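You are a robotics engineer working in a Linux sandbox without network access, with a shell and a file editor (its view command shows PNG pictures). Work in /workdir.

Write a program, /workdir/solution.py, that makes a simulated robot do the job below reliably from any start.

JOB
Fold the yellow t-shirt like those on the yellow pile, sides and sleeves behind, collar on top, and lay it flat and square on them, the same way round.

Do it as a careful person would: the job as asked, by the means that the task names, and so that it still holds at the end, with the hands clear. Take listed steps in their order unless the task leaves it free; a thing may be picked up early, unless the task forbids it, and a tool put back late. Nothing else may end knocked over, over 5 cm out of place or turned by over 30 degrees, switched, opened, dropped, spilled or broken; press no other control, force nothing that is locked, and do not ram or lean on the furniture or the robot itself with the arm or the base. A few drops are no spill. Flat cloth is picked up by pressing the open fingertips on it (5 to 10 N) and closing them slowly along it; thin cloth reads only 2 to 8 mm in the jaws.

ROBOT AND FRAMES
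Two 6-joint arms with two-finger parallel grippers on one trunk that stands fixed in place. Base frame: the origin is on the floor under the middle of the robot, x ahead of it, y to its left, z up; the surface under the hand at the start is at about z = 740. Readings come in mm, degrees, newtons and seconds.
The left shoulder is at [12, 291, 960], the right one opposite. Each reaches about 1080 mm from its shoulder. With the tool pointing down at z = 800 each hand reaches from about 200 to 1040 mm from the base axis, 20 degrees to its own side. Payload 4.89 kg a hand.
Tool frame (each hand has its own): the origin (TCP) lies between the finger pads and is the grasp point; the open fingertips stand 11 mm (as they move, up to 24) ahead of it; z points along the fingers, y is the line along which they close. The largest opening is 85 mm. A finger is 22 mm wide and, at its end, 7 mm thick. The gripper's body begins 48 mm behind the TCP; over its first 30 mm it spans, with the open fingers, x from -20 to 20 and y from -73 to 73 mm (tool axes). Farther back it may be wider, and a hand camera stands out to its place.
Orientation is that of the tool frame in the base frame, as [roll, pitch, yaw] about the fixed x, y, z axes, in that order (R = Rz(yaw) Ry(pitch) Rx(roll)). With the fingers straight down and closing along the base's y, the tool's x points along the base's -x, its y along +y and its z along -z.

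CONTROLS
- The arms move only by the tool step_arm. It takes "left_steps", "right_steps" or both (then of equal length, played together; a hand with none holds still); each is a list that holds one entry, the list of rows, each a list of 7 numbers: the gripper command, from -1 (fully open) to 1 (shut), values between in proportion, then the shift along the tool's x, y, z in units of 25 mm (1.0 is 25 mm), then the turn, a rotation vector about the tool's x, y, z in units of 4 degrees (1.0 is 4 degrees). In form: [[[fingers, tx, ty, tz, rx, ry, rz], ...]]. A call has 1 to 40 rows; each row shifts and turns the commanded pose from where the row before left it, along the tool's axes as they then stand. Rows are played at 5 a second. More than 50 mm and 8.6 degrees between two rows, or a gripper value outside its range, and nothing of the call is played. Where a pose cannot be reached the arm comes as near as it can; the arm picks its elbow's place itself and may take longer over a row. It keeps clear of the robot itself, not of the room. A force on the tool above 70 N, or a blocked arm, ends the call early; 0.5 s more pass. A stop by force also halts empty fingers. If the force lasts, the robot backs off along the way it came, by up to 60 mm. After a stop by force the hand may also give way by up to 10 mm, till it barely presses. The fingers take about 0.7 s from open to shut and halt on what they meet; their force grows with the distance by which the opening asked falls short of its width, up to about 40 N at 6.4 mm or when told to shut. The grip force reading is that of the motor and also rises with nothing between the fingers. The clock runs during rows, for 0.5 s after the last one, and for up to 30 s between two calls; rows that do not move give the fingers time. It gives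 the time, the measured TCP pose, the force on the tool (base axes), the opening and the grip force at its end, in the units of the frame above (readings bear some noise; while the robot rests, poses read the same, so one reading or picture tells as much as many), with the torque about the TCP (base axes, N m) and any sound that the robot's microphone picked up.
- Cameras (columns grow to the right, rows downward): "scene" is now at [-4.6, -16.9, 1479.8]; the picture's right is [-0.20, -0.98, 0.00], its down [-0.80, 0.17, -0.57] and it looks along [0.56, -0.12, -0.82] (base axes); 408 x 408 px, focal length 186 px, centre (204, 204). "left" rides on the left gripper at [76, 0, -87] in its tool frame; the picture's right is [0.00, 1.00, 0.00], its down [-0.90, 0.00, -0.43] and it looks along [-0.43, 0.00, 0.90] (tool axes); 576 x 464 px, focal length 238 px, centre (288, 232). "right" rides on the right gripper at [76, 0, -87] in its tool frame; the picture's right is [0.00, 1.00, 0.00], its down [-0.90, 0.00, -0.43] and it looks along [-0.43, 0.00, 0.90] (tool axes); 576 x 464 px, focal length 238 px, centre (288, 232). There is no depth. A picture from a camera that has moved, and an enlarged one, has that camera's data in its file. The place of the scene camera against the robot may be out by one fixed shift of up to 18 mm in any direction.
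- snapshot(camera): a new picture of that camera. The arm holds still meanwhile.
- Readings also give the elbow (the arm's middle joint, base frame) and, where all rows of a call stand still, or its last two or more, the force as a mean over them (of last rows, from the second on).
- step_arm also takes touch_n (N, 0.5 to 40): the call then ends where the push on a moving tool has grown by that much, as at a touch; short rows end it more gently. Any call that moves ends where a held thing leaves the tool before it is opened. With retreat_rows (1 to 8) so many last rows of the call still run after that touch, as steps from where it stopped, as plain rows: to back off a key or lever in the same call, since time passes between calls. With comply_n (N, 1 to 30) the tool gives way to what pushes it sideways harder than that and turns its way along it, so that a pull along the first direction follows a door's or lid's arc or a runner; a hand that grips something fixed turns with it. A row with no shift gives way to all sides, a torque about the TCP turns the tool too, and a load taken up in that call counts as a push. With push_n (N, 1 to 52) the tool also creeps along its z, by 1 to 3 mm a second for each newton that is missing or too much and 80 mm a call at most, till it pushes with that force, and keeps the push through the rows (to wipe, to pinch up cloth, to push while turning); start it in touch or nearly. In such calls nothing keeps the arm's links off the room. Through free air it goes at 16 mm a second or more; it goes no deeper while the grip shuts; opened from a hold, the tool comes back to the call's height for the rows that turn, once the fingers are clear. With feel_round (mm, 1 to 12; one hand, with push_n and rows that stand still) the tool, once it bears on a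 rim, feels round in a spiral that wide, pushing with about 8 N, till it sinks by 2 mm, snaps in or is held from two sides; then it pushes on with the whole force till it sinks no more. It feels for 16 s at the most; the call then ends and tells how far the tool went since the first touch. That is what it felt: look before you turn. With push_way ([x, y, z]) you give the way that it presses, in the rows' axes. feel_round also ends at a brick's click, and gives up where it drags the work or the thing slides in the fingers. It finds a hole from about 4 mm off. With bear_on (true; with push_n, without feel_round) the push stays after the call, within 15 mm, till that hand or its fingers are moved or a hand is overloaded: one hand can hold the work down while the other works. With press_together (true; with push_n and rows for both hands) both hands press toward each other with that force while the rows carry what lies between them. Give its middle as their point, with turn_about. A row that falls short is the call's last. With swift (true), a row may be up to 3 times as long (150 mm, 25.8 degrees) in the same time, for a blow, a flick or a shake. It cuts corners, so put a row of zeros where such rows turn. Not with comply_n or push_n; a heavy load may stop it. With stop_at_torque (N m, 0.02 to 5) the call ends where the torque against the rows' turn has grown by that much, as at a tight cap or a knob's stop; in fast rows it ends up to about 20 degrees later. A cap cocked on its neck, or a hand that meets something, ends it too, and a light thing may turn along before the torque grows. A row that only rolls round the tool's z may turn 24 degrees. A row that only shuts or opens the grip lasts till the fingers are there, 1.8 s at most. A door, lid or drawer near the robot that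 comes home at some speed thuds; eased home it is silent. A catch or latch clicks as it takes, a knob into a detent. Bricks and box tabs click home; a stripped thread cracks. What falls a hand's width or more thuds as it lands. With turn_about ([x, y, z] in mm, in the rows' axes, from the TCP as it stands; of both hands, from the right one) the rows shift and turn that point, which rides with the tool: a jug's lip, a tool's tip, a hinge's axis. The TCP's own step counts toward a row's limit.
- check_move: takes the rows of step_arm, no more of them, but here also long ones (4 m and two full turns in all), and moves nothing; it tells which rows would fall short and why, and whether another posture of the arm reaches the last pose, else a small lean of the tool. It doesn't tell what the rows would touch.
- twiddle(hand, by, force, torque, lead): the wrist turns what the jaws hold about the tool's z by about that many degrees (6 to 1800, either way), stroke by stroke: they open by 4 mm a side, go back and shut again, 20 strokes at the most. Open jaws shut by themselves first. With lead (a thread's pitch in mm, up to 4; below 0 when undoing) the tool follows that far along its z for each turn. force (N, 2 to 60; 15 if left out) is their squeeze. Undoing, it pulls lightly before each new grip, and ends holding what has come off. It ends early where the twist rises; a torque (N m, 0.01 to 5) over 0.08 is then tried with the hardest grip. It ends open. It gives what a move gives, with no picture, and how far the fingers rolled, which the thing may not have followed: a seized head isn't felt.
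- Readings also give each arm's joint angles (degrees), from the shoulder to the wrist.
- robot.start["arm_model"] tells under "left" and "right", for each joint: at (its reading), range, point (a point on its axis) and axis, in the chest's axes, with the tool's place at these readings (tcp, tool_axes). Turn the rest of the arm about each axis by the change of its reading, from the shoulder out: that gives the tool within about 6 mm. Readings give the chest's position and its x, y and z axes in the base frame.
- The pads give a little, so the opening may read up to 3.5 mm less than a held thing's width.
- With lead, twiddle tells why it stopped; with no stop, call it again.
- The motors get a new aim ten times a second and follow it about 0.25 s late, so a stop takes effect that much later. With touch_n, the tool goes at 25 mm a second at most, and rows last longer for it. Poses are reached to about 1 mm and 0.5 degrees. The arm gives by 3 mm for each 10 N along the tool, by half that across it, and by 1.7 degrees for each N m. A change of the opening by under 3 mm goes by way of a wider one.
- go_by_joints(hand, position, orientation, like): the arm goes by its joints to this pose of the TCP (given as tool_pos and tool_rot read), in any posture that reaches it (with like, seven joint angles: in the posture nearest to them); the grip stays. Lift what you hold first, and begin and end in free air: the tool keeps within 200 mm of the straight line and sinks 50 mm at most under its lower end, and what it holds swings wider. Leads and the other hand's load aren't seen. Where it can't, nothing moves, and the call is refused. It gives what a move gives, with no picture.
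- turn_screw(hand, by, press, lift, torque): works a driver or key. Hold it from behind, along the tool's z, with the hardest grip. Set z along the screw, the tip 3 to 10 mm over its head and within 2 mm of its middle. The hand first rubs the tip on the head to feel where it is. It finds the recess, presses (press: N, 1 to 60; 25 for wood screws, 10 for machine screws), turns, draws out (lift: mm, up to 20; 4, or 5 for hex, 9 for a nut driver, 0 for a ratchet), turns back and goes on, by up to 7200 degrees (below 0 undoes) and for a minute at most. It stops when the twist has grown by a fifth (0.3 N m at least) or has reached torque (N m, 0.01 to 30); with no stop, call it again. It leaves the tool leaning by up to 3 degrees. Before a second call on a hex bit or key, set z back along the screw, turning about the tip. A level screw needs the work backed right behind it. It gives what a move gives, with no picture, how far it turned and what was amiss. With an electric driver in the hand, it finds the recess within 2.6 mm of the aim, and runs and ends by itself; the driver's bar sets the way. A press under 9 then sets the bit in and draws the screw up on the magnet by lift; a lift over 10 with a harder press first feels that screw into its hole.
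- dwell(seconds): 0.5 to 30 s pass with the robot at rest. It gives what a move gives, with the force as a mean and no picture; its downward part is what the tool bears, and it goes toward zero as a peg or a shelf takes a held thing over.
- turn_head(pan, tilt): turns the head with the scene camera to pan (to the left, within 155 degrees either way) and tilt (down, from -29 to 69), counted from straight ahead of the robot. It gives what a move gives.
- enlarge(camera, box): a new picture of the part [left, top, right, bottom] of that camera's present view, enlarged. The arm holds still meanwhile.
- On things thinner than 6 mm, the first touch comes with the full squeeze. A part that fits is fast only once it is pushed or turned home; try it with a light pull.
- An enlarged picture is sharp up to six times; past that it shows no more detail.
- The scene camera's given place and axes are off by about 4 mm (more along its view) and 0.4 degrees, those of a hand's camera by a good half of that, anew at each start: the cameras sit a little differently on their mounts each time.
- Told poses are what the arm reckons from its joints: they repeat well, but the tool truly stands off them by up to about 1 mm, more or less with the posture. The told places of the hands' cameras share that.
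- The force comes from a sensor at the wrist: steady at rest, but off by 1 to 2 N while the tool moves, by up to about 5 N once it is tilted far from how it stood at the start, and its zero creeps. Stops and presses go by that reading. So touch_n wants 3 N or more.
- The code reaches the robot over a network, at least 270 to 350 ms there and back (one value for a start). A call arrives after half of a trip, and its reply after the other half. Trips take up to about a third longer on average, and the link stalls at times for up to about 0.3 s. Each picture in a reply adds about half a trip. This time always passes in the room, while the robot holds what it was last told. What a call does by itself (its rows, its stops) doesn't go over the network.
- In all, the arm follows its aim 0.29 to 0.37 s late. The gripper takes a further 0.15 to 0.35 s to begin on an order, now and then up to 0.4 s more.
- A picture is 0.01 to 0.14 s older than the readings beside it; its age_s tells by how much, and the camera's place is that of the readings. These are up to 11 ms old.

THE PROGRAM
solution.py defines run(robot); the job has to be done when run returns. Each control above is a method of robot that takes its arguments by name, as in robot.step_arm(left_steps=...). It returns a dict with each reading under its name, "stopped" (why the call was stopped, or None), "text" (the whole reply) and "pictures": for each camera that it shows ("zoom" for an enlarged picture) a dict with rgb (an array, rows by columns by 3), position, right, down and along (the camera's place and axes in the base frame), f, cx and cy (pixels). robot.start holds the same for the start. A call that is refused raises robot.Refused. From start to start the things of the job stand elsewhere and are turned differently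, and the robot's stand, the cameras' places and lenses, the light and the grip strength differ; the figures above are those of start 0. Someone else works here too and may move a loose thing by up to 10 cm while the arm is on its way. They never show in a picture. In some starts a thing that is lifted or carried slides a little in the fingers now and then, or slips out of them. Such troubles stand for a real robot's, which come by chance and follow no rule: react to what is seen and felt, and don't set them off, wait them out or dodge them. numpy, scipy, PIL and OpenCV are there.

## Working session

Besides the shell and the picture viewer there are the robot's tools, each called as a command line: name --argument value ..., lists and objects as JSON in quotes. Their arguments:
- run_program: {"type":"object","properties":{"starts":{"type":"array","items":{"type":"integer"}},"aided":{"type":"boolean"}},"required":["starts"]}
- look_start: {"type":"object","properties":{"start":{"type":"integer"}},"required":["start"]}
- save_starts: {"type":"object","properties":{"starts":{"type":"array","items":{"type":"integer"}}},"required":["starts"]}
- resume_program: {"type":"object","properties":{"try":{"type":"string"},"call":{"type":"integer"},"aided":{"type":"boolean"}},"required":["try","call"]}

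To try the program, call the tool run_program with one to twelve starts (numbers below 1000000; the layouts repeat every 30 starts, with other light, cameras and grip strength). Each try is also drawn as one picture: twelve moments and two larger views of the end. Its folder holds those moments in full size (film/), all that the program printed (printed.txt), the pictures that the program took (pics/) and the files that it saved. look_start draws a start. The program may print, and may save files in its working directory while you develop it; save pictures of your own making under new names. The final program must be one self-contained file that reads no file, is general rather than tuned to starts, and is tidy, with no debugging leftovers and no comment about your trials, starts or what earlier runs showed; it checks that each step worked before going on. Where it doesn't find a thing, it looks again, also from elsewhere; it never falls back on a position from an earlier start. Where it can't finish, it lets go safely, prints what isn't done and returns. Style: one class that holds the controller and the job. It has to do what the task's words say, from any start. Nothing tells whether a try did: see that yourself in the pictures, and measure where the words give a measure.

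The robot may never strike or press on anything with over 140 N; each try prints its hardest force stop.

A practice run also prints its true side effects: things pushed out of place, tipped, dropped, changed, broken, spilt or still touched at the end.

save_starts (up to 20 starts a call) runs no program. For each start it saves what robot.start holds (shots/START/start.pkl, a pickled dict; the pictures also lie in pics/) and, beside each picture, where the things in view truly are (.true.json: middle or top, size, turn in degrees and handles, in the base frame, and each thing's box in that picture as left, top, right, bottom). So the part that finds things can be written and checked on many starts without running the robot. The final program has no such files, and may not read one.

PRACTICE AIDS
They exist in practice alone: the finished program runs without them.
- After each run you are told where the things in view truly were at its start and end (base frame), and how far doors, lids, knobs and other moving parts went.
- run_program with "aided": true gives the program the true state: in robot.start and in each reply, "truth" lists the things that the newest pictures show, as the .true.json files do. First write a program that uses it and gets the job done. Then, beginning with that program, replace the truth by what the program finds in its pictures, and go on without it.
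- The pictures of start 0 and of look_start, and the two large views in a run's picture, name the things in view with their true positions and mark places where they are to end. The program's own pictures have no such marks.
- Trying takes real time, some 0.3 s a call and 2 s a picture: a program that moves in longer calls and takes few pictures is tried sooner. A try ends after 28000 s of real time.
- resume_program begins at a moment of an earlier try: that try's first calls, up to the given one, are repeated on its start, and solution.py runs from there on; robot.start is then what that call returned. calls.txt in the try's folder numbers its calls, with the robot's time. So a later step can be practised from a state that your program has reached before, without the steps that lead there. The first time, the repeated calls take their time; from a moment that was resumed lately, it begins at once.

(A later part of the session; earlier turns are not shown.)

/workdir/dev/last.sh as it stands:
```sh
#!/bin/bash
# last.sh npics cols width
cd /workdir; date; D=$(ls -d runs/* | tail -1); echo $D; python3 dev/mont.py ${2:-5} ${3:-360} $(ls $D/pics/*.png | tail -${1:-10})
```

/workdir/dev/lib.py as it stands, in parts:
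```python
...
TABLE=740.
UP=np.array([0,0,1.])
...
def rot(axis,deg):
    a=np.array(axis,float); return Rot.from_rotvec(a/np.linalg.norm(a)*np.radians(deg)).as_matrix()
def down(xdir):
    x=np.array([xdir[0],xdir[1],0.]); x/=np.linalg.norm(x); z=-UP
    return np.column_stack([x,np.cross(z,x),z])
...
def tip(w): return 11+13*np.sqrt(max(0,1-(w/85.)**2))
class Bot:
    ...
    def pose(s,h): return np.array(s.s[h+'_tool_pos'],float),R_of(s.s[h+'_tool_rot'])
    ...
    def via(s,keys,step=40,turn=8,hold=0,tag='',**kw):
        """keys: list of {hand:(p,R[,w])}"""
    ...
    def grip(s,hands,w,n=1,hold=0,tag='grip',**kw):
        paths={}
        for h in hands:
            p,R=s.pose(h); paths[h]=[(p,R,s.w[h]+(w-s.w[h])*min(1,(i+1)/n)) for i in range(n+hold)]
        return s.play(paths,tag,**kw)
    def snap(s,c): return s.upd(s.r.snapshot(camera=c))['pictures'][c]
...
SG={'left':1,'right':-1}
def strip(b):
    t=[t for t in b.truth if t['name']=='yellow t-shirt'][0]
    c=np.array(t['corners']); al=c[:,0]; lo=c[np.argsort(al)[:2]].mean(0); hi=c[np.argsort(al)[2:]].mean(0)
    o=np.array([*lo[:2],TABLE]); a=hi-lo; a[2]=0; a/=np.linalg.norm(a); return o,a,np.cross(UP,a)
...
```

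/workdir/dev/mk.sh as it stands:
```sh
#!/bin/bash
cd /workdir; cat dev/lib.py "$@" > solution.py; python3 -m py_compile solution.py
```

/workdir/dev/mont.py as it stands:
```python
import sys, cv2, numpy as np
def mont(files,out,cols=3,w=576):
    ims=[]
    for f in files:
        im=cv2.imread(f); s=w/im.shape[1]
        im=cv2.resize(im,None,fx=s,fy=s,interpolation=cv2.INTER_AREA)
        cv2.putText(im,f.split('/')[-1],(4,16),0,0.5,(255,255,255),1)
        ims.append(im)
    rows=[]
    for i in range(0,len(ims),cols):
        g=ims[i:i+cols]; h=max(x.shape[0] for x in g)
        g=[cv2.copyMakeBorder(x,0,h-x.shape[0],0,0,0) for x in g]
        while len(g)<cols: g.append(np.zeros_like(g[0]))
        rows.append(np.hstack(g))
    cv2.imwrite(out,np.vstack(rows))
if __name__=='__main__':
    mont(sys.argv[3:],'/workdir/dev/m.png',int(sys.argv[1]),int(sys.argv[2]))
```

resume_program --try "008_start0" --call 26 --aided true

```text
start 0: the program crashed; ended at 151 s after 35 calls; force stops 0; side effects: none; picture: runs/011_start0/film.png
truly, at the start (base frame, mm): yellow t-shirt middle [506.0, -191.0, 742.0], its own corners (two of the hem, then the upper outer ends) [[261.0, -46.0, 742.0], [290.0, -377.0, 742.0], [642.0, -433.0, 743.0], [598.0, 70.0, 743.0]], the middle of its top edge [708.0, -174.0, 742.0], 100% lying open; leaflet middle [882.0, 120.0, 873.0], turned -90.0 degrees; folded yellow t-shirt middle [529.0, 237.0, 771.0], turned -79.0 degrees; folded yellow t-shirt middle [539.0, 249.0, 750.0], turned -82.0 degrees; grounds cup middle [657.0, 428.0, 774.0], turned -90.0 degrees; water tank middle [743.0, 428.0, 787.0], turned -90.0 degrees; coffee flask middle [570.0, 428.0, 776.0], turned -90.0 degrees
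truly, at the end (base frame, mm): yellow t-shirt middle [514.0, 233.0, 794.0], its own corners (two of the hem, then the upper outer ends) [[571.0, 289.0, 792.0], [579.0, 201.0, 794.0], [580.0, 265.0, 794.0], [573.0, 232.0, 783.0]], the middle of its top edge [632.0, 255.0, 783.0], 32% lying open; folded yellow t-shirt middle [529.0, 237.0, 771.0], turned -79.0 degrees; folded yellow t-shirt middle [539.0, 249.0, 750.0], turned -82.0 degrees; coffee flask middle [570.0, 428.0, 776.0], turned -90.0 degrees; drip needle middle [480.0, 477.0, 792.0], turned 90.0 degrees; leaflet middle [882.0, 120.0, 873.0], turned -90.0 degrees; grounds cup middle [657.0, 428.0, 774.0], turned -90.0 degrees; drip needle middle [480.0, 533.0, 792.0], turned 90.0 degrees; water tank middle [743.0, 428.0, 787.0], turned -90.0 degrees; leaflet middle [882.0, -330.0, 873.0], turned -90.0 degrees; cork funnel middle [560.0, 515.0, 748.0], turned 90.0 degrees; mesh filter middle [647.0, 515.0, 770.0], turned 90.0 degrees; tank lid middle [733.0, 515.0, 748.0], turned 90.0 degrees
8.9, 164.5, 813.2] F[0.7, -2.6, 7.3] w0.0 g32.7
 t 132.4  | l [537.9, 321.6, 855.3] F[0.4, 1.3, 0.5] w0.0 g31.5 | r [568.8, 161.2, 851.9] F[0.5, -0.2, -1.3] w0.0 g32.3
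  LOCAL pressed own [[51, 43, 10], [42, -45, 12], [55, 18, 12], [42, -13, 1]] neck [[102, -4, 1]] outline [[-116, 86, 14], [-119, -92, 15], [95, -102, 4], [92, 96, -3]] top 33.0 open 0.32
 t 134.9  | l [591.9, 333.5, 827.8] F[0.2, 1.2, 1.0] w0.0 g31.6 | r [623.4, 172.1, 828.7] F[0.8, -0.6, -0.4] w0.0 g32.3
press t 137.5  | l [592.0, 331.4, 818.0] F[0.4, 0.6, 1.1] w0.0 g31.9 | r [622.9, 175.6, 809.6] F[0.8, -2.5, 7.2] w0.0 g32.4
 t 139.0  | l [592.3, 332.6, 856.1] F[0.3, 0.5, 0.6] w0.0 g31.5 | r [622.9, 172.1, 851.0] F[0.9, -0.9, -1.0] w0.0 g31.5
  LOCAL pressed own [[51, 43, 10], [42, -45, 12], [55, 18, 12], [42, -13, 1]] neck [[105, -2, 1]] outline [[-116, 86, 15], [-119, -92, 15], [97, -100, 2], [92, 96, -4]] top 32.0 open 0.32
 t 141.3  | l [505.5, 354.8, 955.3] F[0.6, 0.5, 0.8] w84.8 g0.1 | r [551.8, 119.1, 956.9] F[0.6, -0.9, -0.9] w85.2 g0.0
 t 144.9  | l [577.9, 246.3, 952.6] F[0.7, -0.6, -0.9] w84.8 g0.2 | r [450.4, -249.9, 1000.2] F[-0.1, -0.7, 0.2] w85.2 g0.1
  LOCAL end own [[51, 43, 10], [42, -45, 12], [55, 18, 12], [42, -13, 1]] neck [[105, -2, 1]] outline [[-116, 86, 15], [-119, -92, 15], [97, -100, 2], [92, 96, -4]] top 32.0 open 0.32
(array([529., 237., 782.]), array([1. , 0.2, 0. ]), array([-0.2,  1. ,  0. ])) [529. 237. 782.]
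 t 150.5  | l [529.3, 236.5, 1032.1] F[0.2, 0.6, -0.1] w84.8 g0.0 | r [589.0, -74.1, 777.1] F[5.1, -2.3, -2.7] w85.2 g0.1
Traceback (most recent call last):
  File "solution.py", line 166, in run
    c=b.snap('right'); u=proj(c,pc+UP*10); b.zoom('right',[u[0]-130,u[1]-70,u[0]+130,u[1]+70])
                                           ~~~~~~^^^^^^^^^^^^^^^^^^^^^^^^^^^^^^^^^^^^^^^^^^^^^
  File "solution.py", line 64, in zoom
    def zoom(s,c,box): return s.upd(s.r.enlarge(camera=c,box=[int(b) for b in box]))['pictures']['zoom']
                                    ~~~~~~~~~~~^^^^^^^^^^^^^^^^^^^^^^^^^^^^^^^^^^^^
Refused: -129 is not a number from 0 to 464
```

```bash
cd /workdir; dev/last.sh 10; grep -v '^ t' $(ls -d runs/* | tail -1)/printed.txt | cut -c1-230 | head -16
```

```text
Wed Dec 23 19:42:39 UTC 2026
runs/011_start0
over t 84.6  | l [475.7, -121.4, 765.8] F[0.8, 0.9, 1.1] w70.4 g0.2 | r [485.1, -254.4, 765.5] F[0.8, -1.0, -0.4] w70.4 g0.0
press t 87.8  | l [475.8, -122.3, 761.6] F[-0.2, 1.8, 7.0] w70.8 g1.5 | r [486.2, -253.0, 761.0] F[0.7, -0.7, 9.6] w69.6 g3.8
close t 97.0  | l [476.2, -121.7, 769.5] F[0.5, -0.6, 9.2] w8.4 g16.0 | r [486.0, -254.1, 769.1] F[1.4, -0.2, 8.9] w8.4 g17.7
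lift t 100.2  | l [476.3, -120.9, 1046.2] F[0.7, 0.5, -0.5] w8.0 g13.3 | r [486.6, -256.2, 1044.8] F[0.5, 0.4, -1.3] w7.6 g14.3
carry t 104.5  | l [613.2, 323.1, 1046.1] F[0.5, 0.0, 0.3] w8.0 g13.2 | r [639.4, 189.2, 1048.0] F[0.5, 0.0, -1.3] w7.6 g14.2
  LOCAL over pile own [[91, 34, 66], [72, -37, 72], [111, 13, 94], [84, -16, 95]] neck [[121, -2, 44]] outline [[62, 83, 73], [65, -83, 75], [132, -97, 57], [137, 105, 69]] top 270.0 open 0.1
lay t 109.1  | l [431.7, 286.1, 825.2] F[1.2, 0.8, 1.1] w8.0 g13.1 | r [457.5, 152.0, 824.6] F[1.6, 0.6, 0.0] w7.6 g14.5
  LOCAL down own [[46, 44, 15], [36, -49, 13], [51, 18, 15], [40, -13, 1]] neck [[101, -1, 1]] outline [[-91, 89, 16], [-96, -95, 5], [88, -107, -1], [87, 98, 1]] top 49.0 open 0.28
grip t 111.6  | l [431.8, 286.1, 825.2] F[0.3, 0.7, 0.9] w30.0 g0.1 | r [457.6, 152.1, 824.7] F[1.3, -0.1, -0.6] w30.4 g0.0
away t 113.0  | l [406.6, 282.9, 875.5] F[0.4, 0.6, 0.5] w30.0 g0.1 | r [433.0, 149.6, 875.7] F[0.6, -1.1, -1.2] w30.4 g0.1
  LOCAL released own [[48, 44, 13], [37, -49, 12], [53, 17, 14], [40, -13, 1]] neck [[100, -2, 1]] outline [[-113, 86, 18], [-116, -95, 25], [96, -100, 4], [75, 112, -5]] top 37.0 open 0.31
press t 117.9  | l [417.7, 295.8, 820.1] F[0.4, 0.9, 1.0] w0.0 g31.4 | r [447.7, 142.2, 813.9] F[1.9, -1.2, 5.3] w0.0 g32.2
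  LOCAL pressed own [[48, 44, 13], [37, -49, 12], [53, 17, 14], [40, -13, 1]] neck [[100, -2, 1]] outline [[-117, 86, 14], [-120, -92, 13], [96, -100, 4], [75, 112, -5]] top 37.0 open 0.31
press t 124.4  | l [473.9, 307.6, 819.4] F[0.5, 1.1, 1.5] w0.0 g31.9 | r [505.5, 151.9, 813.0] F[-0.2, -2.9, 7.8] w0.0 g32.2
  LOCAL pressed own [[48, 44, 13], [37, -49, 12], [53, 17, 14], [40, -13, 1]] neck [[99, -2, 1]] outline [[-116, 86, 14], [-120, -93, 14], [94, -101, 3], [75, 112, -4]] top 37.0 open 0.31
press t 131.0  | l [538.2, 321.3, 821.1] F[0.5, 1.0, 2.4] w0.0 g32.0 | r [568.9, 164.5, 813.2] F[0.7, -2.6, 7.3] w0.0 g32.7
```

View /workdir/dev/m.png

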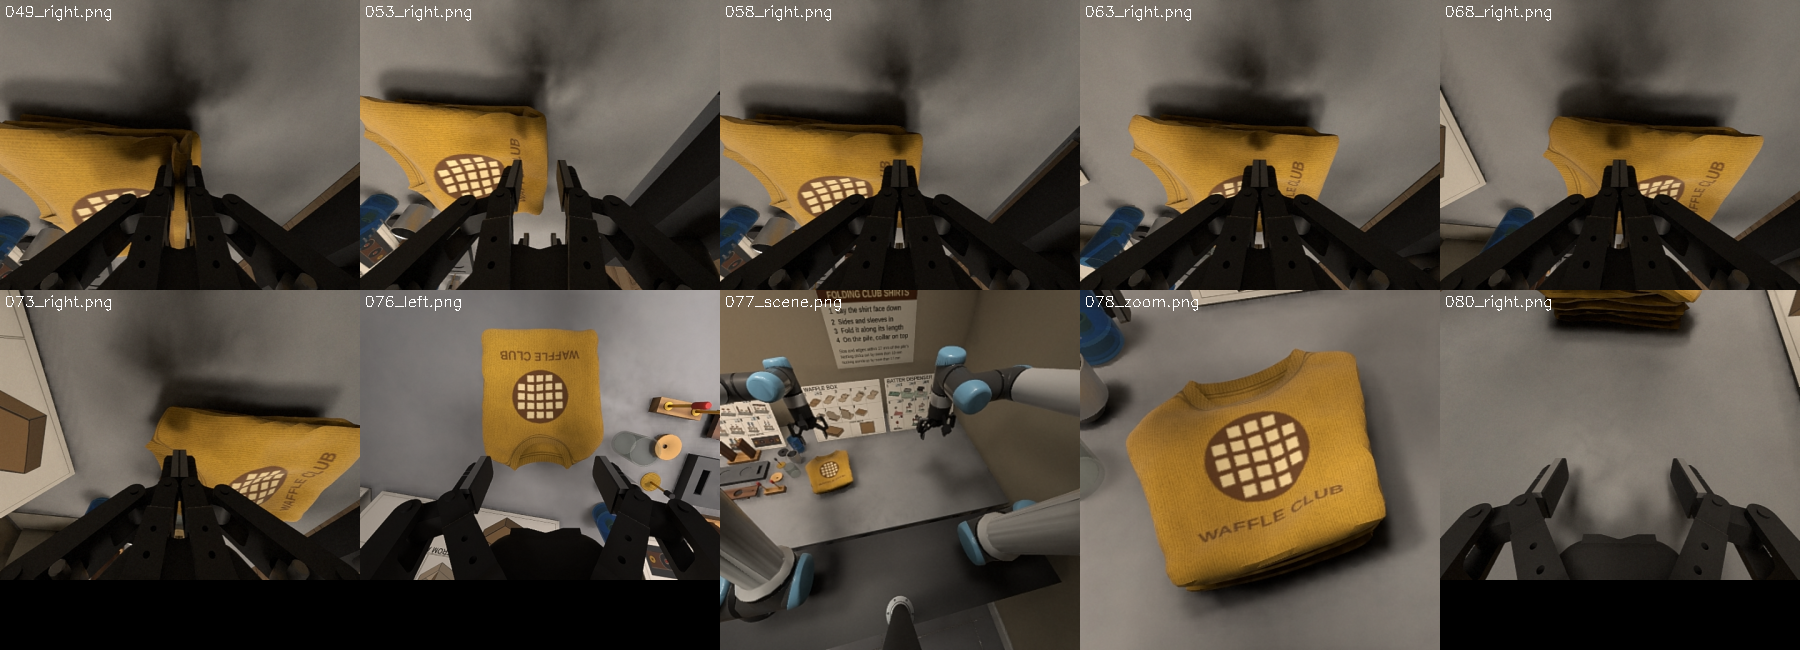

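```bash
cd /workdir
cat > dev/col.py <<'E'
import pickle, json, numpy as np, cv2
def proj(c,P):
    d=P-np.array(c['position']); z=d@np.array(c['along'])
    return c['cx']+c['f']*(d@np.array(c['right']))/z, c['cy']+c['f']*(d@np.array(c['down']))/z
acc=0;cnt=0; pacc=0; pcnt=0
rows=[]
for s in range(40):
    st=pickle.load(open(f'shots/{s}/start.pkl','rb'))
    T=json.load(open(f'shots/{s}/pics/000_scene.true.json'))['things']
    t=[t for t in T if t['name']=='yellow t-shirt'][0]
    c=np.array(t['own_corners']); o=(c[0]+c[1])/2; a=np.array(t['neck'])-o; a[2]=0; a/=np.linalg.norm(a); l=np.cross([0,0,1],a)
    A,L=np.meshgrid(np.arange(480,-40,-1.),np.arange(290,-290,-1.),indexing='ij')
    P=o+A[...,None]*a+L[...,None]*l; P[...,2]=743
    out=[]
    for cam in ('scene','left','right'):
        p=st['pictures'][cam]; u,v=proj(p,P)
        im=cv2.remap(p['rgb'],(u-.5).astype('f4'),(v-.5).astype('f4'),cv2.INTER_LINEAR).astype(float)
        ok=(u>2)&(u<p['rgb'].shape[1]-2)&(v>2)&(v<(262 if cam!='scene' else 406))
        ins=ok&(A>20)&(A<400)&(abs(L)<130)&(abs(A-290)>70); tb=ok&(A>20)&(A<200)&(abs(L)>200)&(abs(L)<250)
        r,g,b=im.transpose(2,0,1); sat=(r-b)/(r+5)
        if ins.sum()>500 and tb.sum()>200: out.append('%s cloth r%3.0f s%.2f g%.2f  tab r%3.0f s%5.2f'%(cam[0],np.median(r[ins]),np.median(sat[ins]),np.median((g/(r+1))[ins]),np.median(r[tb]),np.median(sat[tb])))
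        if cam!='scene':
            acc=acc+ok[...,None]*im; cnt=cnt+ok
    if s%3==0: print(s,' | '.join(out))
m=(acc/np.maximum(cnt,1)[...,None]).astype('u1')
cv2.imwrite('dev/avg.png',m[:,:,::-1])
m=m.astype(float); sat=(m[...,0]-m[...,2])/(m[...,0]+5)
mask=(sat>0.55).astype('u1'); mask=cv2.morphologyEx(mask,cv2.MORPH_OPEN,np.ones((3,3)))
ct=max(cv2.findContours(mask,0,1)[0],key=len); ap=cv2.approxPolyDP(ct,1.8,True)[:,0]
print([(480-int(y),290-int(x)) for x,y in ap])
E
python3 dev/col.py
```

```text
0 s cloth r163 s0.73 g0.71  tab r101 s 0.12 | l cloth r143 s0.71 g0.72  tab r114 s 0.05 | r cloth r159 s0.74 g0.71  tab r 85 s 0.13
3 s cloth r144 s0.65 g0.82  tab r 91 s-0.15 | l cloth r160 s0.73 g0.72  tab r122 s 0.10 | r cloth r171 s0.69 g0.77  tab r107 s 0.01
6 s cloth r152 s0.69 g0.77  tab r 99 s-0.02 | l cloth r151 s0.69 g0.75  tab r117 s 0.01 | r cloth r165 s0.70 g0.74  tab r103 s 0.03
9 s cloth r135 s0.72 g0.73  tab r 84 s 0.07 | l cloth r148 s0.70 g0.75  tab r122 s 0.00 | r cloth r151 s0.72 g0.75  tab r 75 s 0.04
12 s cloth r171 s0.72 g0.73  tab r112 s 0.08 | l cloth r168 s0.71 g0.72  tab r137 s 0.03 | r cloth r174 s0.72 g0.73  tab r 90 s 0.08
15 s cloth r146 s0.69 g0.75  tab r 94 s-0.03 | l cloth r167 s0.69 g0.76  tab r135 s-0.01 | r cloth r156 s0.66 g0.81  tab r109 s-0.11
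18 s cloth r162 s0.71 g0.77  tab r100 s 0.05 | l cloth r173 s0.73 g0.74  tab r127 s 0.10 | r cloth r156 s0.71 g0.77  tab r 98 s 0.03
21 s cloth r162 s0.68 g0.81  tab r105 s-0.04 | l cloth r155 s0.70 g0.77  tab r127 s 0.02 | r cloth r183 s0.74 g0.70  tab r121 s 0.15
24 s cloth r173 s0.71 g0.75  tab r112 s 0.06 | l cloth r150 s0.72 g0.76  tab r119 s 0.05 | r cloth r158 s0.70 g0.76  tab r103 s 0.02
27 s cloth r155 s0.76 g0.71  tab r 94 s 0.19 | l cloth r166 s0.74 g0.74  tab r137 s 0.14 | r cloth r160 s0.76 g0.72  tab r 97 s 0.17
30 s cloth r153 s0.74 g0.71  tab r 99 s 0.12 | l cloth r140 s0.72 g0.75  tab r106 s 0.04 | r cloth r158 s0.74 g0.71  tab r103 s 0.15
33 s cloth r166 s0.71 g0.76  tab r110 s 0.05 | l cloth r163 s0.70 g0.76  tab r135 s 0.03 | r cloth r188 s0.70 g0.76  tab r124 s 0.02
36 s cloth r165 s0.70 g0.80  tab r102 s 0.02 | l cloth r196 s0.72 g0.76  tab r158 s 0.10 | r cloth r160 s0.73 g0.76  tab r 89 s 0.10
39 s cloth r152 s0.73 g0.73  tab r 92 s 0.11 | l cloth r192 s0.72 g0.74  tab r159 s 0.08 | r cloth r177 s0.73 g0.73  tab r107 s 0.11
[(339, 255), (334, 256), (251, 204), (250, 199), (262, 172), (262, 168), (257, 164), (20, 163), (1, 160), (0, -158), (2, -164), (256, -164), (262, -171), (250, -200), (253, -207), (330, -255), (336, -256), (345, -248), (394, -161), (431, -69), (442, -55), (442, -49), (434, -31), (430, 5), (434, 33), (444, 55), (432, 72), (395, 163), (350, 242)]
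```

View /workdir/dev/avg.png

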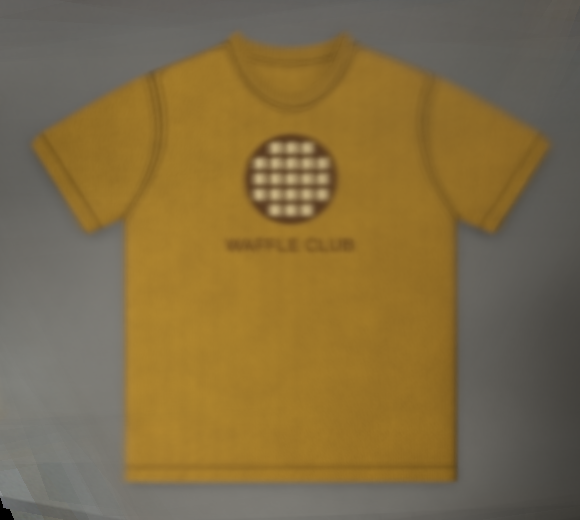

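```bash
cd /workdir
cat > dev/cams.py <<'E'
import pickle, json, numpy as np, cv2
from scipy.spatial.transform import Rotation as Rot
np.set_printoptions(precision=2,suppress=True)
L=[]
for s in range(40):
    st=pickle.load(open(f'shots/{s}/start.pkl','rb'))
    for h in ('left','right'):
        p=st['pictures'][h]; R=Rot.from_euler('xyz',st[h+'_tool_rot'],degrees=True).as_matrix()
        L.append([*(R.T@(np.array(p['position'])-st[h+'_tool_pos'])),*(R.T@p['along']),p['f'],*p['rgb'].shape[:2],st['pictures']['scene']['f'],*st['pictures']['scene']['position']])
L=np.array(L); print(L.min(0)); print(L.max(0))
lay=[]
for s in range(30):
    T=json.load(open(f'shots/{s}/pics/000_scene.true.json'))['things']
    t=[t for t in T if t['name']=='yellow t-shirt'][0]
    c=np.array(t['own_corners']); o=(c[0]+c[1])/2; a=np.array(t['neck'])-o
    p=max([t for t in T if t['name'].startswith('folded')],key=lambda t:t['centre'][2])
    lay.append([o[0],o[1],round(float(np.degrees(np.arctan2(a[1],a[0]))),1),p['centre'][0],p['centre'][1],p['yaw']+90])
open('dev/layouts.py','w').write('LAY='+str([[float(x) for x in r] for r in lay])+'\n')
E
python3 dev/cams.py
cat > dev/e7.py <<'E'
def run(robot):
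    b=Bot(robot)
    def chk(keys):
        rows={h:b.rows(h,[(k[h][0],k[h][1],40) for k in keys]) for h in H}
        r=robot.check_move(left_steps=[rows['left']],right_steps=[rows['right']])
        return r
    D=down([-1,0])
    first=True
    for i in (0,2,5,8,11,13,14,16,25,9,22,29,21,18,23):
        x,y,th,px,py,pt=LAY[i]; a=np.array([np.cos(np.radians(th)),np.sin(np.radians(th)),0]); l=np.cross(UP,a); o=np.array([x,y,TABLE])
        pa=np.array([np.cos(np.radians(pt)),np.sin(np.radians(pt)),0]); pl=np.cross(UP,pa); pc=np.array([px,py,782.])
        corners=[pc+pa*i_*115+pl*j*95 for i_ in(-1,1) for j in (-1,1)]
        gap=min((c-o)@l for c in corners)-92; shift=np.clip(gap-90,45,150)
        out=[]
        for s,oo,sh in ((1,o,shift),(-1,o+l*shift,40)):
            for far,near in (('left','right'),('right','left')):
                u=l*s; R=down(-a); P={far:oo+a*405+u*86,near:oo+a*20+u*92}
                pre={'left':(np.array([P['left'][0],150,950.]),R),'right':(np.array([P['right'][0],-400,950.]),R)}
                keys=[{'left':(np.array([600,200,1000.]),D),'right':(np.array([450,-400,1000.]),D)},pre]+[{h:(P[h]+UP*z+u*d,R) for h in H} for z,d in ((180,0),(26,0),(185,sh-190),(32,sh+15),(150,sh))]
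                r=chk(keys)
                if first: print(r); first=False
                out.append(f"   side{s} far={far}: "+r['text'][:230].replace('\n',' '))
        R={h:rot(pa,-10*SG[h])@down(pl*SG[h]) for h in H}
        at=lambda x,z,y=68:{h:(pc+pa*x+pl*SG[h]*y+UP*(z+24),R[h]) for h in H}
        oo=o+l*(shift-40); R0={h:rot(a,-10*SG[h])@down(l*SG[h]) for h in H}
        st=lambda z,y:{h:(oo+a*200+l*SG[h]*y+UP*z,R0[h]) for h in H}
        r=chk([{'left':(np.array([500,150,1000.]),R0['left']),'right':(np.array([500,-350,1000.]),R0['right'])},st(200,120),st(26,66),st(305,68),at(100,240),at(-86,18),at(-111,42),at(-111,70)])
        print(i,'shift %.0f'%shift); print('\n'.join(out)); print('   pile:',r['text'][:300].replace('\n',' '))
E
dev/mk.sh dev/layouts.py dev/e7.py
```

```text
[  74.8    -0.9   -87.43   -0.43   -0.      0.9   237.8   464.    576.
  152.6   -17.4   -43.9  1470.4 ]
[  76.9     0.73  -85.8    -0.43    0.      0.9   237.8   464.    576.
  212.2     7.2   -12.4  1496.  ]
```

run_program --starts '[0]' --aided true

```text
start 0: the program ran to its end; ended at 24 s after 75 calls; force stops 0; side effects: none; picture: runs/012_start0/film.png
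truly, at the start (base frame, mm): yellow t-shirt middle [506.0, -191.0, 742.0], its own corners (two of the hem, then the upper outer ends) [[261.0, -46.0, 742.0], [290.0, -377.0, 742.0], [642.0, -433.0, 743.0], [598.0, 70.0, 743.0]], the middle of its top edge [708.0, -174.0, 742.0], 100% lying open; leaflet middle [882.0, 120.0, 873.0], turned -90.0 degrees; folded yellow t-shirt middle [529.0, 237.0, 771.0], turned -79.0 degrees; folded yellow t-shirt middle [539.0, 249.0, 750.0], turned -82.0 degrees; grounds cup middle [657.0, 428.0, 774.0], turned -90.0 degrees; water tank middle [743.0, 428.0, 787.0], turned -90.0 degrees; coffee flask middle [570.0, 428.0, 776.0], turned -90.0 degrees
truly, at the end (base frame, mm): yellow t-shirt middle [506.0, -191.0, 742.0], its own corners (two of the hem, then the upper outer ends) [[261.0, -46.0, 742.0], [290.0, -377.0, 742.0], [642.0, -433.0, 743.0], [598.0, 70.0, 743.0]], the middle of its top edge [708.0, -174.0, 742.0], 100% lying open; leaflet middle [882.0, 120.0, 873.0], turned -90.0 degrees; folded yellow t-shirt middle [529.0, 237.0, 771.0], turned -79.0 degrees; folded yellow t-shirt middle [539.0, 249.0, 750.0], turned -82.0 degrees; grounds cup middle [657.0, 428.0, 774.0], turned -90.0 degrees; water tank middle [743.0, 428.0, 787.0], turned -90.0 degrees; coffee flask middle [570.0, 428.0, 776.0], turned -90.0 degrees
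m and 0.0 degrees; another posture of the arm reaches the last pose)
   side1 far=right: every row is in reach
   side-1 far=left: left hand would fall short: row 3, 6, 7 (row 3: joint 3 at its end (1 is at the shoulder); short by 19.0 mm and 0.0 degrees; no clear posture reaches the last pose from here; it does with the tool turned by [-2.0, -30.0, 0.0] degr
   side-1 far=right: every row is in reach
   pile: every row is in reach
9 shift 150
   side1 far=left: every row is in reach
   side1 far=right: every row is in reach
   side-1 far=left: every row is in reach
   side-1 far=right: every row is in reach
   pile: every row is in reach
22 shift 77
   side1 far=left: every row is in reach
   side1 far=right: every row is in reach
   side-1 far=left: left hand would fall short: row 7 (row 7: joint 3 at its end (1 is at the shoulder); short by 20.0 mm and 0.0 degrees; no clear posture reaches the last pose from here; it does with the tool turned by [-11.0, -11.0, 0.0] degrees a
   side-1 far=right: every row is in reach
   pile: every row is in reach
29 shift 150
   side1 far=left: every row is in reach
   side1 far=right: every row is in reach
   side-1 far=left: every row is in reach
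   side-1 far=right: every row is in reach
   pile: every row is in reach
21 shift 150
   side1 far=left: every row is in reach
   side1 far=right: every row is in reach
   side-1 far=left: every row is in reach
   side-1 far=right: every row is in reach
   pile: right hand would fall short: row 5 (row 5: joint 3 at its end (1 is at the shoulder); short by 26.0 mm and 0.0 degrees; no clear posture reaches the last pose from here; it does with the tool turned by [-1.0, -15.0, -3.0] degrees about the base axes)
18 shift 122
   side1 far=left: left hand would fall short: row 5 (row 5: joint 3 at its end (1 is at the shoulder); short by 21.0 mm and 0.0 degrees; another posture of the arm reaches the last pose)
   side1 far=right: every row is in reach
   side-1 far=left: left hand would fall short: row 6, 7 (row 6: joint 3 at its end (1 is at the shoulder); short by 22.0 mm and 0.0 degrees; no clear posture reaches the last pose from here; it does with the tool turned by [-30.0, -1.0, 0.0] degrees
   side-1 far=right: every row is in reach
   pile: every row is in reach
23 shift 146
   side1 far=left: every row is in reach
   side1 far=right: every row is in reach
   side-1 far=left: every row is in reach
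   side-1 far=right: every row is in reach
   pile: every row is in reach
```

```bash
cd /workdir; D=$(ls -d runs/* | tail -1); head -c 700 $D/printed.txt; echo; grep -v -i 'all rows' $D/printed.txt | tail -n +2 | cut -c1-250 | head -50
```

```text
{'stopped': None, 'text': 'every row is in reach', 'every row is in reach': '', 'truth': [{'name': 'yellow t-shirt', 'centre': [506.0, -191.0, 742.0], 'corners': [[261.0, -46.0, 742.0], [290.0, -377.0, 742.0], [642.0, -433.0, 743.0], [598.0, 70.0, 743.0]], 'top_z': 748.0, 'own_corners': [[261.0, -46.0, 742.0], [290.0, -377.0, 742.0], [642.0, -433.0, 743.0], [598.0, 70.0, 743.0]], 'lies_open': 1.0, 'neck': [708.0, -174.0, 742.0]}, {'name': 'leaflet', 'centre': [882.0, 120.0, 873.0], 'size': [420.0, 193.0, 265.0], 'yaw': -90.0, 'tilt': 0, 'foot_top_z': [740.0, 1005.0]}, {'name': 'folded yellow t-shirt', 'centre': [529.0, 237.0, 771.0], 'size': [189.0, 229.0, 21.0], 'yaw': -79.0, 'tilt': 0, 'fo
0 shift 136
   side1 far=left: every row is in reach
   side1 far=right: every row is in reach
   side-1 far=left: every row is in reach
   side-1 far=right: every row is in reach
   pile: every row is in reach
2 shift 144
   side1 far=left: right hand would fall short: row 4 (row 4: the arm would meet the robot's body; short by 6.0 mm and 0.0 degrees; another posture of the arm reaches the last pose)
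   side1 far=right: every row is in reach
   side-1 far=left: left hand would fall short: row 7 (row 7: joint 3 at its end (1 is at the shoulder); short by 30.0 mm and 0.0 degrees; no clear posture reaches the last pose from here; it does with the tool turned by [-9.0, -12.0, 0.0] degrees ab
   side-1 far=right: every row is in reach
   pile: every row is in reach
5 shift 126
   side1 far=left: every row is in reach
   side1 far=right: every row is in reach
   side-1 far=left: every row is in reach
   side-1 far=right: every row is in reach
   pile: right hand would fall short: row 5 (row 5: joint 3 at its end (1 is at the shoulder); short by 19.0 mm and 1.0 degrees; no clear posture reaches the last pose from here; it does with the tool turned by [3.0, -14.0, -3.0] degrees about the ba
8 shift 106
   side1 far=left: left hand would fall short: row 5, 6 (row 5: joint 3 at its end (1 is at the shoulder); short by 113.0 mm and 0.0 degrees; another posture of the arm reaches the last pose)
   side1 far=right: every row is in reach
   side-1 far=left: left hand would fall short: row 3, 4, 6, 7 (row 3: joint 3 at its end (1 is at the shoulder); short by 60.0 mm and 0.0 degrees; no clear posture reaches the last pose from here) right hand would fall short: row 6, 7 (row 6: the ar
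   side-1 far=right: every row is in reach
   pile: every row is in reach
11 shift 110
   side1 far=left: left hand would fall short: row 5, 6 (row 5: joint 3 at its end (1 is at the shoulder); short by 79.0 mm and 0.0 degrees; another posture of the arm reaches the last pose)
   side1 far=right: every row is in reach
   side-1 far=left: left hand would fall short: row 3, 4, 6, 7 (row 3: joint 3 at its end (1 is at the shoulder); short by 44.0 mm and 0.0 degrees; no clear posture reaches the last pose from here; it does with the tool turned by [-17.0, -25.0, 0.0] 
   side-1 far=right: every row is in reach
   pile: every row is in reach
13 shift 150
   side1 far=left: every row is in reach
   side1 far=right: every row is in reach
   side-1 far=left: every row is in reach
   side-1 far=right: every row is in reach
   pile: every row is in reach
14 shift 133
   side1 far=left: every row is in reach
   side1 far=right: every row is in reach
   side-1 far=left: every row is in reach
   side-1 far=right: every row is in reach
   pile: every row is in reach
16 shift 93
   side1 far=left: right hand would fall short: row 2 (row 2: the arm would meet the robot's body; short by 7.0 mm and 0.0 degrees; another posture of the arm reaches the last pose)
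   side1 far=right: every row is in reach
   side-1 far=left: right hand would fall short: row 6, 7 (row 6: the arm would meet the robot's body; short by 27.0 mm and 0.0 degrees; another posture of the arm reaches the last pose)
   side-1 far=right: every row is in reach
   pile: every row is in reach
25 shift 150
   side1 far=left: left hand would fall short: row 5 (row 5: joint 3 at its end (1 is at the shoulder); short by 62.0 mm and 0.0 degrees; another posture of the arm reaches the last pose)
```

```bash
cd /workdir
cat > dev/e8.py <<'E'
def run(robot):
    b=Bot(robot); b.snap('right'); o,a,l=strip(b)
    sg=SG; W=70; Y=62
    R={h:rot(a,-10*sg[h])@down(l*sg[h]) for h in H}
    for k,al in enumerate((200,110,170)):
        P={h:o+a*al+l*sg[h]*Y for h in H}
        pre=[{h:(P[h]+UP*200+l*sg[h]*60,R[h],W) for h in H}] if k==0 else []
        b.via(pre+[{h:(P[h]-R[h][:,2]*(tip(W)+25),R[h],W) for h in H}],tag='over')
        b.via([{h:(P[h]-R[h][:,2]*(tip(W)+3),R[h],W) for h in H}],step=5,touch_n=6,tag='touch')
        b.grip(H,W,n=4,push_n=8,tag='press')
        if k==0: b.grip(H,0,n=1,hold=2,push_n=8,tag='A')
        if k==1:
            b.grip(H,16,n=6,push_n=8,tag='B1'); b.grip(H,0,n=1,hold=2,tag='B2')
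        if k==2:
            b.grip(H,0,n=7,hold=2,push_n=6,tag='C1'); b.grip(H,0,n=1,hold=2,tag='C2')
        G={h:b.pose(h)[0] for h in H}
        b.via([{h:(G[h]+UP*40,R[h]) for h in H}],step=20,tag='lift')
        if k==2:
            b.grip(H,3.5,n=1,hold=1,tag='C3'); b.grip(H,0,n=1,hold=1,tag='C4')
        b.via([{h:(G[h]+UP*3,R[h]) for h in H}],step=20,tag='lower')
        b.grip(H,W,n=4,push_n=6,tag='spread')
        b.via([{h:(G[h]+UP*40,R[h]) for h in H}],step=20,tag='off')
        b.snap('right')
E
dev/mk.sh dev/e8.py
```

```text
(no output)
```

resume_program --try "008_start0" --call 26 --aided true

```text
start 0: the program ran to its end; ended at 156 s after 32 calls; force stops 0; side effects: none; picture: runs/013_start0/film.png
truly, at the start (base frame, mm): yellow t-shirt middle [506.0, -191.0, 742.0], its own corners (two of the hem, then the upper outer ends) [[261.0, -46.0, 742.0], [290.0, -377.0, 742.0], [642.0, -433.0, 743.0], [598.0, 70.0, 743.0]], the middle of its top edge [708.0, -174.0, 742.0], 100% lying open; leaflet middle [882.0, 120.0, 873.0], turned -90.0 degrees; folded yellow t-shirt middle [529.0, 237.0, 771.0], turned -79.0 degrees; folded yellow t-shirt middle [539.0, 249.0, 750.0], turned -82.0 degrees; grounds cup middle [657.0, 428.0, 774.0], turned -90.0 degrees; water tank middle [743.0, 428.0, 787.0], turned -90.0 degrees; coffee flask middle [570.0, 428.0, 776.0], turned -90.0 degrees
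truly, at the end (base frame, mm): yellow t-shirt middle [482.0, -189.0, 749.0], its own corners (two of the hem, then the upper outer ends) [[306.0, -171.0, 742.0], [297.0, -228.0, 742.0], [563.0, -138.0, 745.0], [573.0, -234.0, 741.0]], the middle of its top edge [658.0, -180.0, 742.0], 45% lying open; folded yellow t-shirt middle [529.0, 237.0, 771.0], turned -79.0 degrees; folded yellow t-shirt middle [539.0, 249.0, 750.0], turned -82.0 degrees; leaflet middle [882.0, -330.0, 873.0], turned -90.0 degrees
9] F[0.5, -1.0, 6.5] w71.2 g2.6
B1 t 113.0  | l [384.7, -130.4, 769.6] F[0.8, 1.1, 9.7] w15.2 g3.6 | r [397.0, -262.6, 769.2] F[1.9, 0.3, 8.7] w14.0 g3.8
B2 t 119.4  | l [384.9, -130.3, 769.7] F[0.3, 1.3, 9.5] w8.4 g39.0 | r [396.6, -262.5, 769.2] F[0.3, -1.2, 10.5] w8.0 g17.8
lift t 120.8  | l [384.1, -129.6, 805.8] F[0.3, 0.7, -0.1] w8.4 g38.6 | r [395.3, -262.5, 805.5] F[0.7, -0.3, -0.9] w7.6 g15.3
lower t 122.2  | l [385.2, -130.4, 773.2] F[0.0, 0.2, 1.9] w8.4 g38.4 | r [397.5, -262.8, 773.3] F[0.8, -0.6, 0.4] w7.6 g16.1
spread t 130.4  | l [385.0, -131.4, 767.3] F[0.3, 0.9, 0.8] w70.4 g0.0 | r [396.6, -260.7, 762.3] F[1.3, -0.5, 0.6] w70.8 g0.0
off t 132.1  | l [385.6, -130.6, 809.6] F[0.5, 1.0, 0.2] w70.4 g0.0 | r [396.9, -262.5, 807.8] F[0.9, -0.4, -1.5] w70.8 g0.0
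over t 133.9  | l [443.6, -120.9, 782.7] F[-0.4, 1.2, 0.5] w70.4 g0.0 | r [456.1, -259.6, 783.5] F[0.9, -0.7, -1.2] w70.8 g0.0
touch t 136.5 STOP stopped in row 5 (left hand): the force on the tool changed by as much as was asked; the commanded pose now lies on the row's line, as far along as the tool got | l [444.6, -125.4, 763.9] F[0.0, 1.5, 3.3] w70.8 g0.9 | r [454.7, -256.3, 762.5] F[1.4, -0.9, 0.6] w70.8 g0.4
     ["stopped in row 5 (left hand): the force on the tool changed by as much as was asked; the commanded pose now lies on the row's line, as far along as the tool got"]
press t 139.0  | l [444.5, -125.4, 763.1] F[0.1, 1.5, 6.9] w70.8 g1.8 | r [455.5, -256.1, 761.1] F[-0.1, -1.3, 8.8] w70.4 g2.9
C1 t 143.7  | l [444.8, -124.3, 771.1] F[0.8, 0.7, 5.8] w7.6 g25.2 | r [455.5, -257.0, 769.6] F[0.3, -0.9, 5.8] w8.0 g30.6
C2 t 145.3  | l [444.8, -124.3, 771.1] F[0.6, 0.6, 5.6] w7.6 g24.7 | r [455.5, -257.0, 769.6] F[0.3, -0.9, 5.6] w8.0 g30.5
lift t 146.7  | l [444.2, -124.3, 808.0] F[-0.2, 0.7, -0.1] w7.6 g25.6 | r [454.4, -257.0, 806.2] F[1.1, -0.4, -1.3] w8.0 g30.4
C3 t 148.1  | l [444.5, -124.2, 808.8] F[0.5, 0.7, 0.0] w7.6 g24.8 | r [454.6, -257.0, 806.3] F[1.2, -0.9, -1.3] w8.0 g30.3
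C4 t 149.5  | l [444.5, -124.2, 808.8] F[0.1, 0.6, 0.0] w7.6 g25.3 | r [454.6, -257.0, 806.3] F[1.3, -0.8, -1.2] w8.0 g30.2
lower t 151.2  | l [444.8, -124.2, 774.1] F[0.6, 0.7, 1.9] w7.6 g24.4 | r [456.0, -257.5, 773.2] F[0.8, -0.6, 0.7] w8.0 g30.4
spread t 154.0  | l [444.5, -124.3, 769.6] F[0.5, 0.7, 1.6] w70.8 g0.0 | r [456.4, -255.4, 762.2] F[-0.2, -1.0, 1.6] w70.4 g0.5
off t 155.6  | l [444.7, -124.5, 810.2] F[0.7, 0.3, 0.0] w70.8 g0.1 | r [454.5, -256.8, 807.9] F[-0.1, -0.2, -0.8] w70.0 g0.1
```

```bash
cd /workdir; dev/last.sh 3 3 400; head -8 $(ls -d runs/* | tail -1)/printed.txt | cut -c1-200
```

```text
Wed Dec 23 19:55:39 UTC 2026
runs/013_start0
over t 84.5  | l [475.0, -118.7, 782.4] F[0.5, 1.2, 1.1] w70.4 g0.1 | r [484.9, -257.2, 782.8] F[1.0, -0.8, -0.4] w70.4 g0.0
touch t 86.5  | l [475.2, -122.2, 762.4] F[0.5, 1.4, 4.6] w70.4 g0.2 | r [485.9, -253.8, 761.9] F[1.0, -1.1, 2.1] w70.4 g0.6
press t 88.3  | l [475.2, -123.1, 761.6] F[-0.5, 2.6, 7.4] w70.8 g1.3 | r [486.4, -253.5, 761.0] F[-0.1, -2.2, 7.4] w70.8 g2.0
A t 94.8  | l [475.1, -122.5, 769.7] F[1.1, 0.6, 9.1] w8.0 g32.1 | r [486.4, -254.6, 769.2] F[1.8, 1.1, 7.1] w7.6 g15.4
lift t 96.2  | l [474.5, -121.9, 805.7] F[0.3, 0.7, -0.1] w7.6 g30.9 | r [485.6, -254.5, 805.4] F[0.7, -0.4, -1.3] w7.6 g14.4
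lower t 97.6  | l [475.9, -122.5, 773.5] F[0.9, -0.2, 3.1] w7.6 g30.8 | r [486.8, -254.6, 773.0] F[0.9, -0.5, 0.1] w7.6 g15.1
spread t 100.5  | l [475.5, -123.2, 767.9] F[0.5, 0.8, 0.8] w70.8 g0.0 | r [486.6, -252.6, 761.8] F[0.4, -0.9, 2.2] w70.8 g0.4
off t 102.1  | l [474.9, -122.9, 809.1] F[0.6, 1.2, 0.4] w70.8 g0.1 | r [485.6, -254.9, 808.3] F[0.6, -0.6, -1.1] w70.4 g0.1
```

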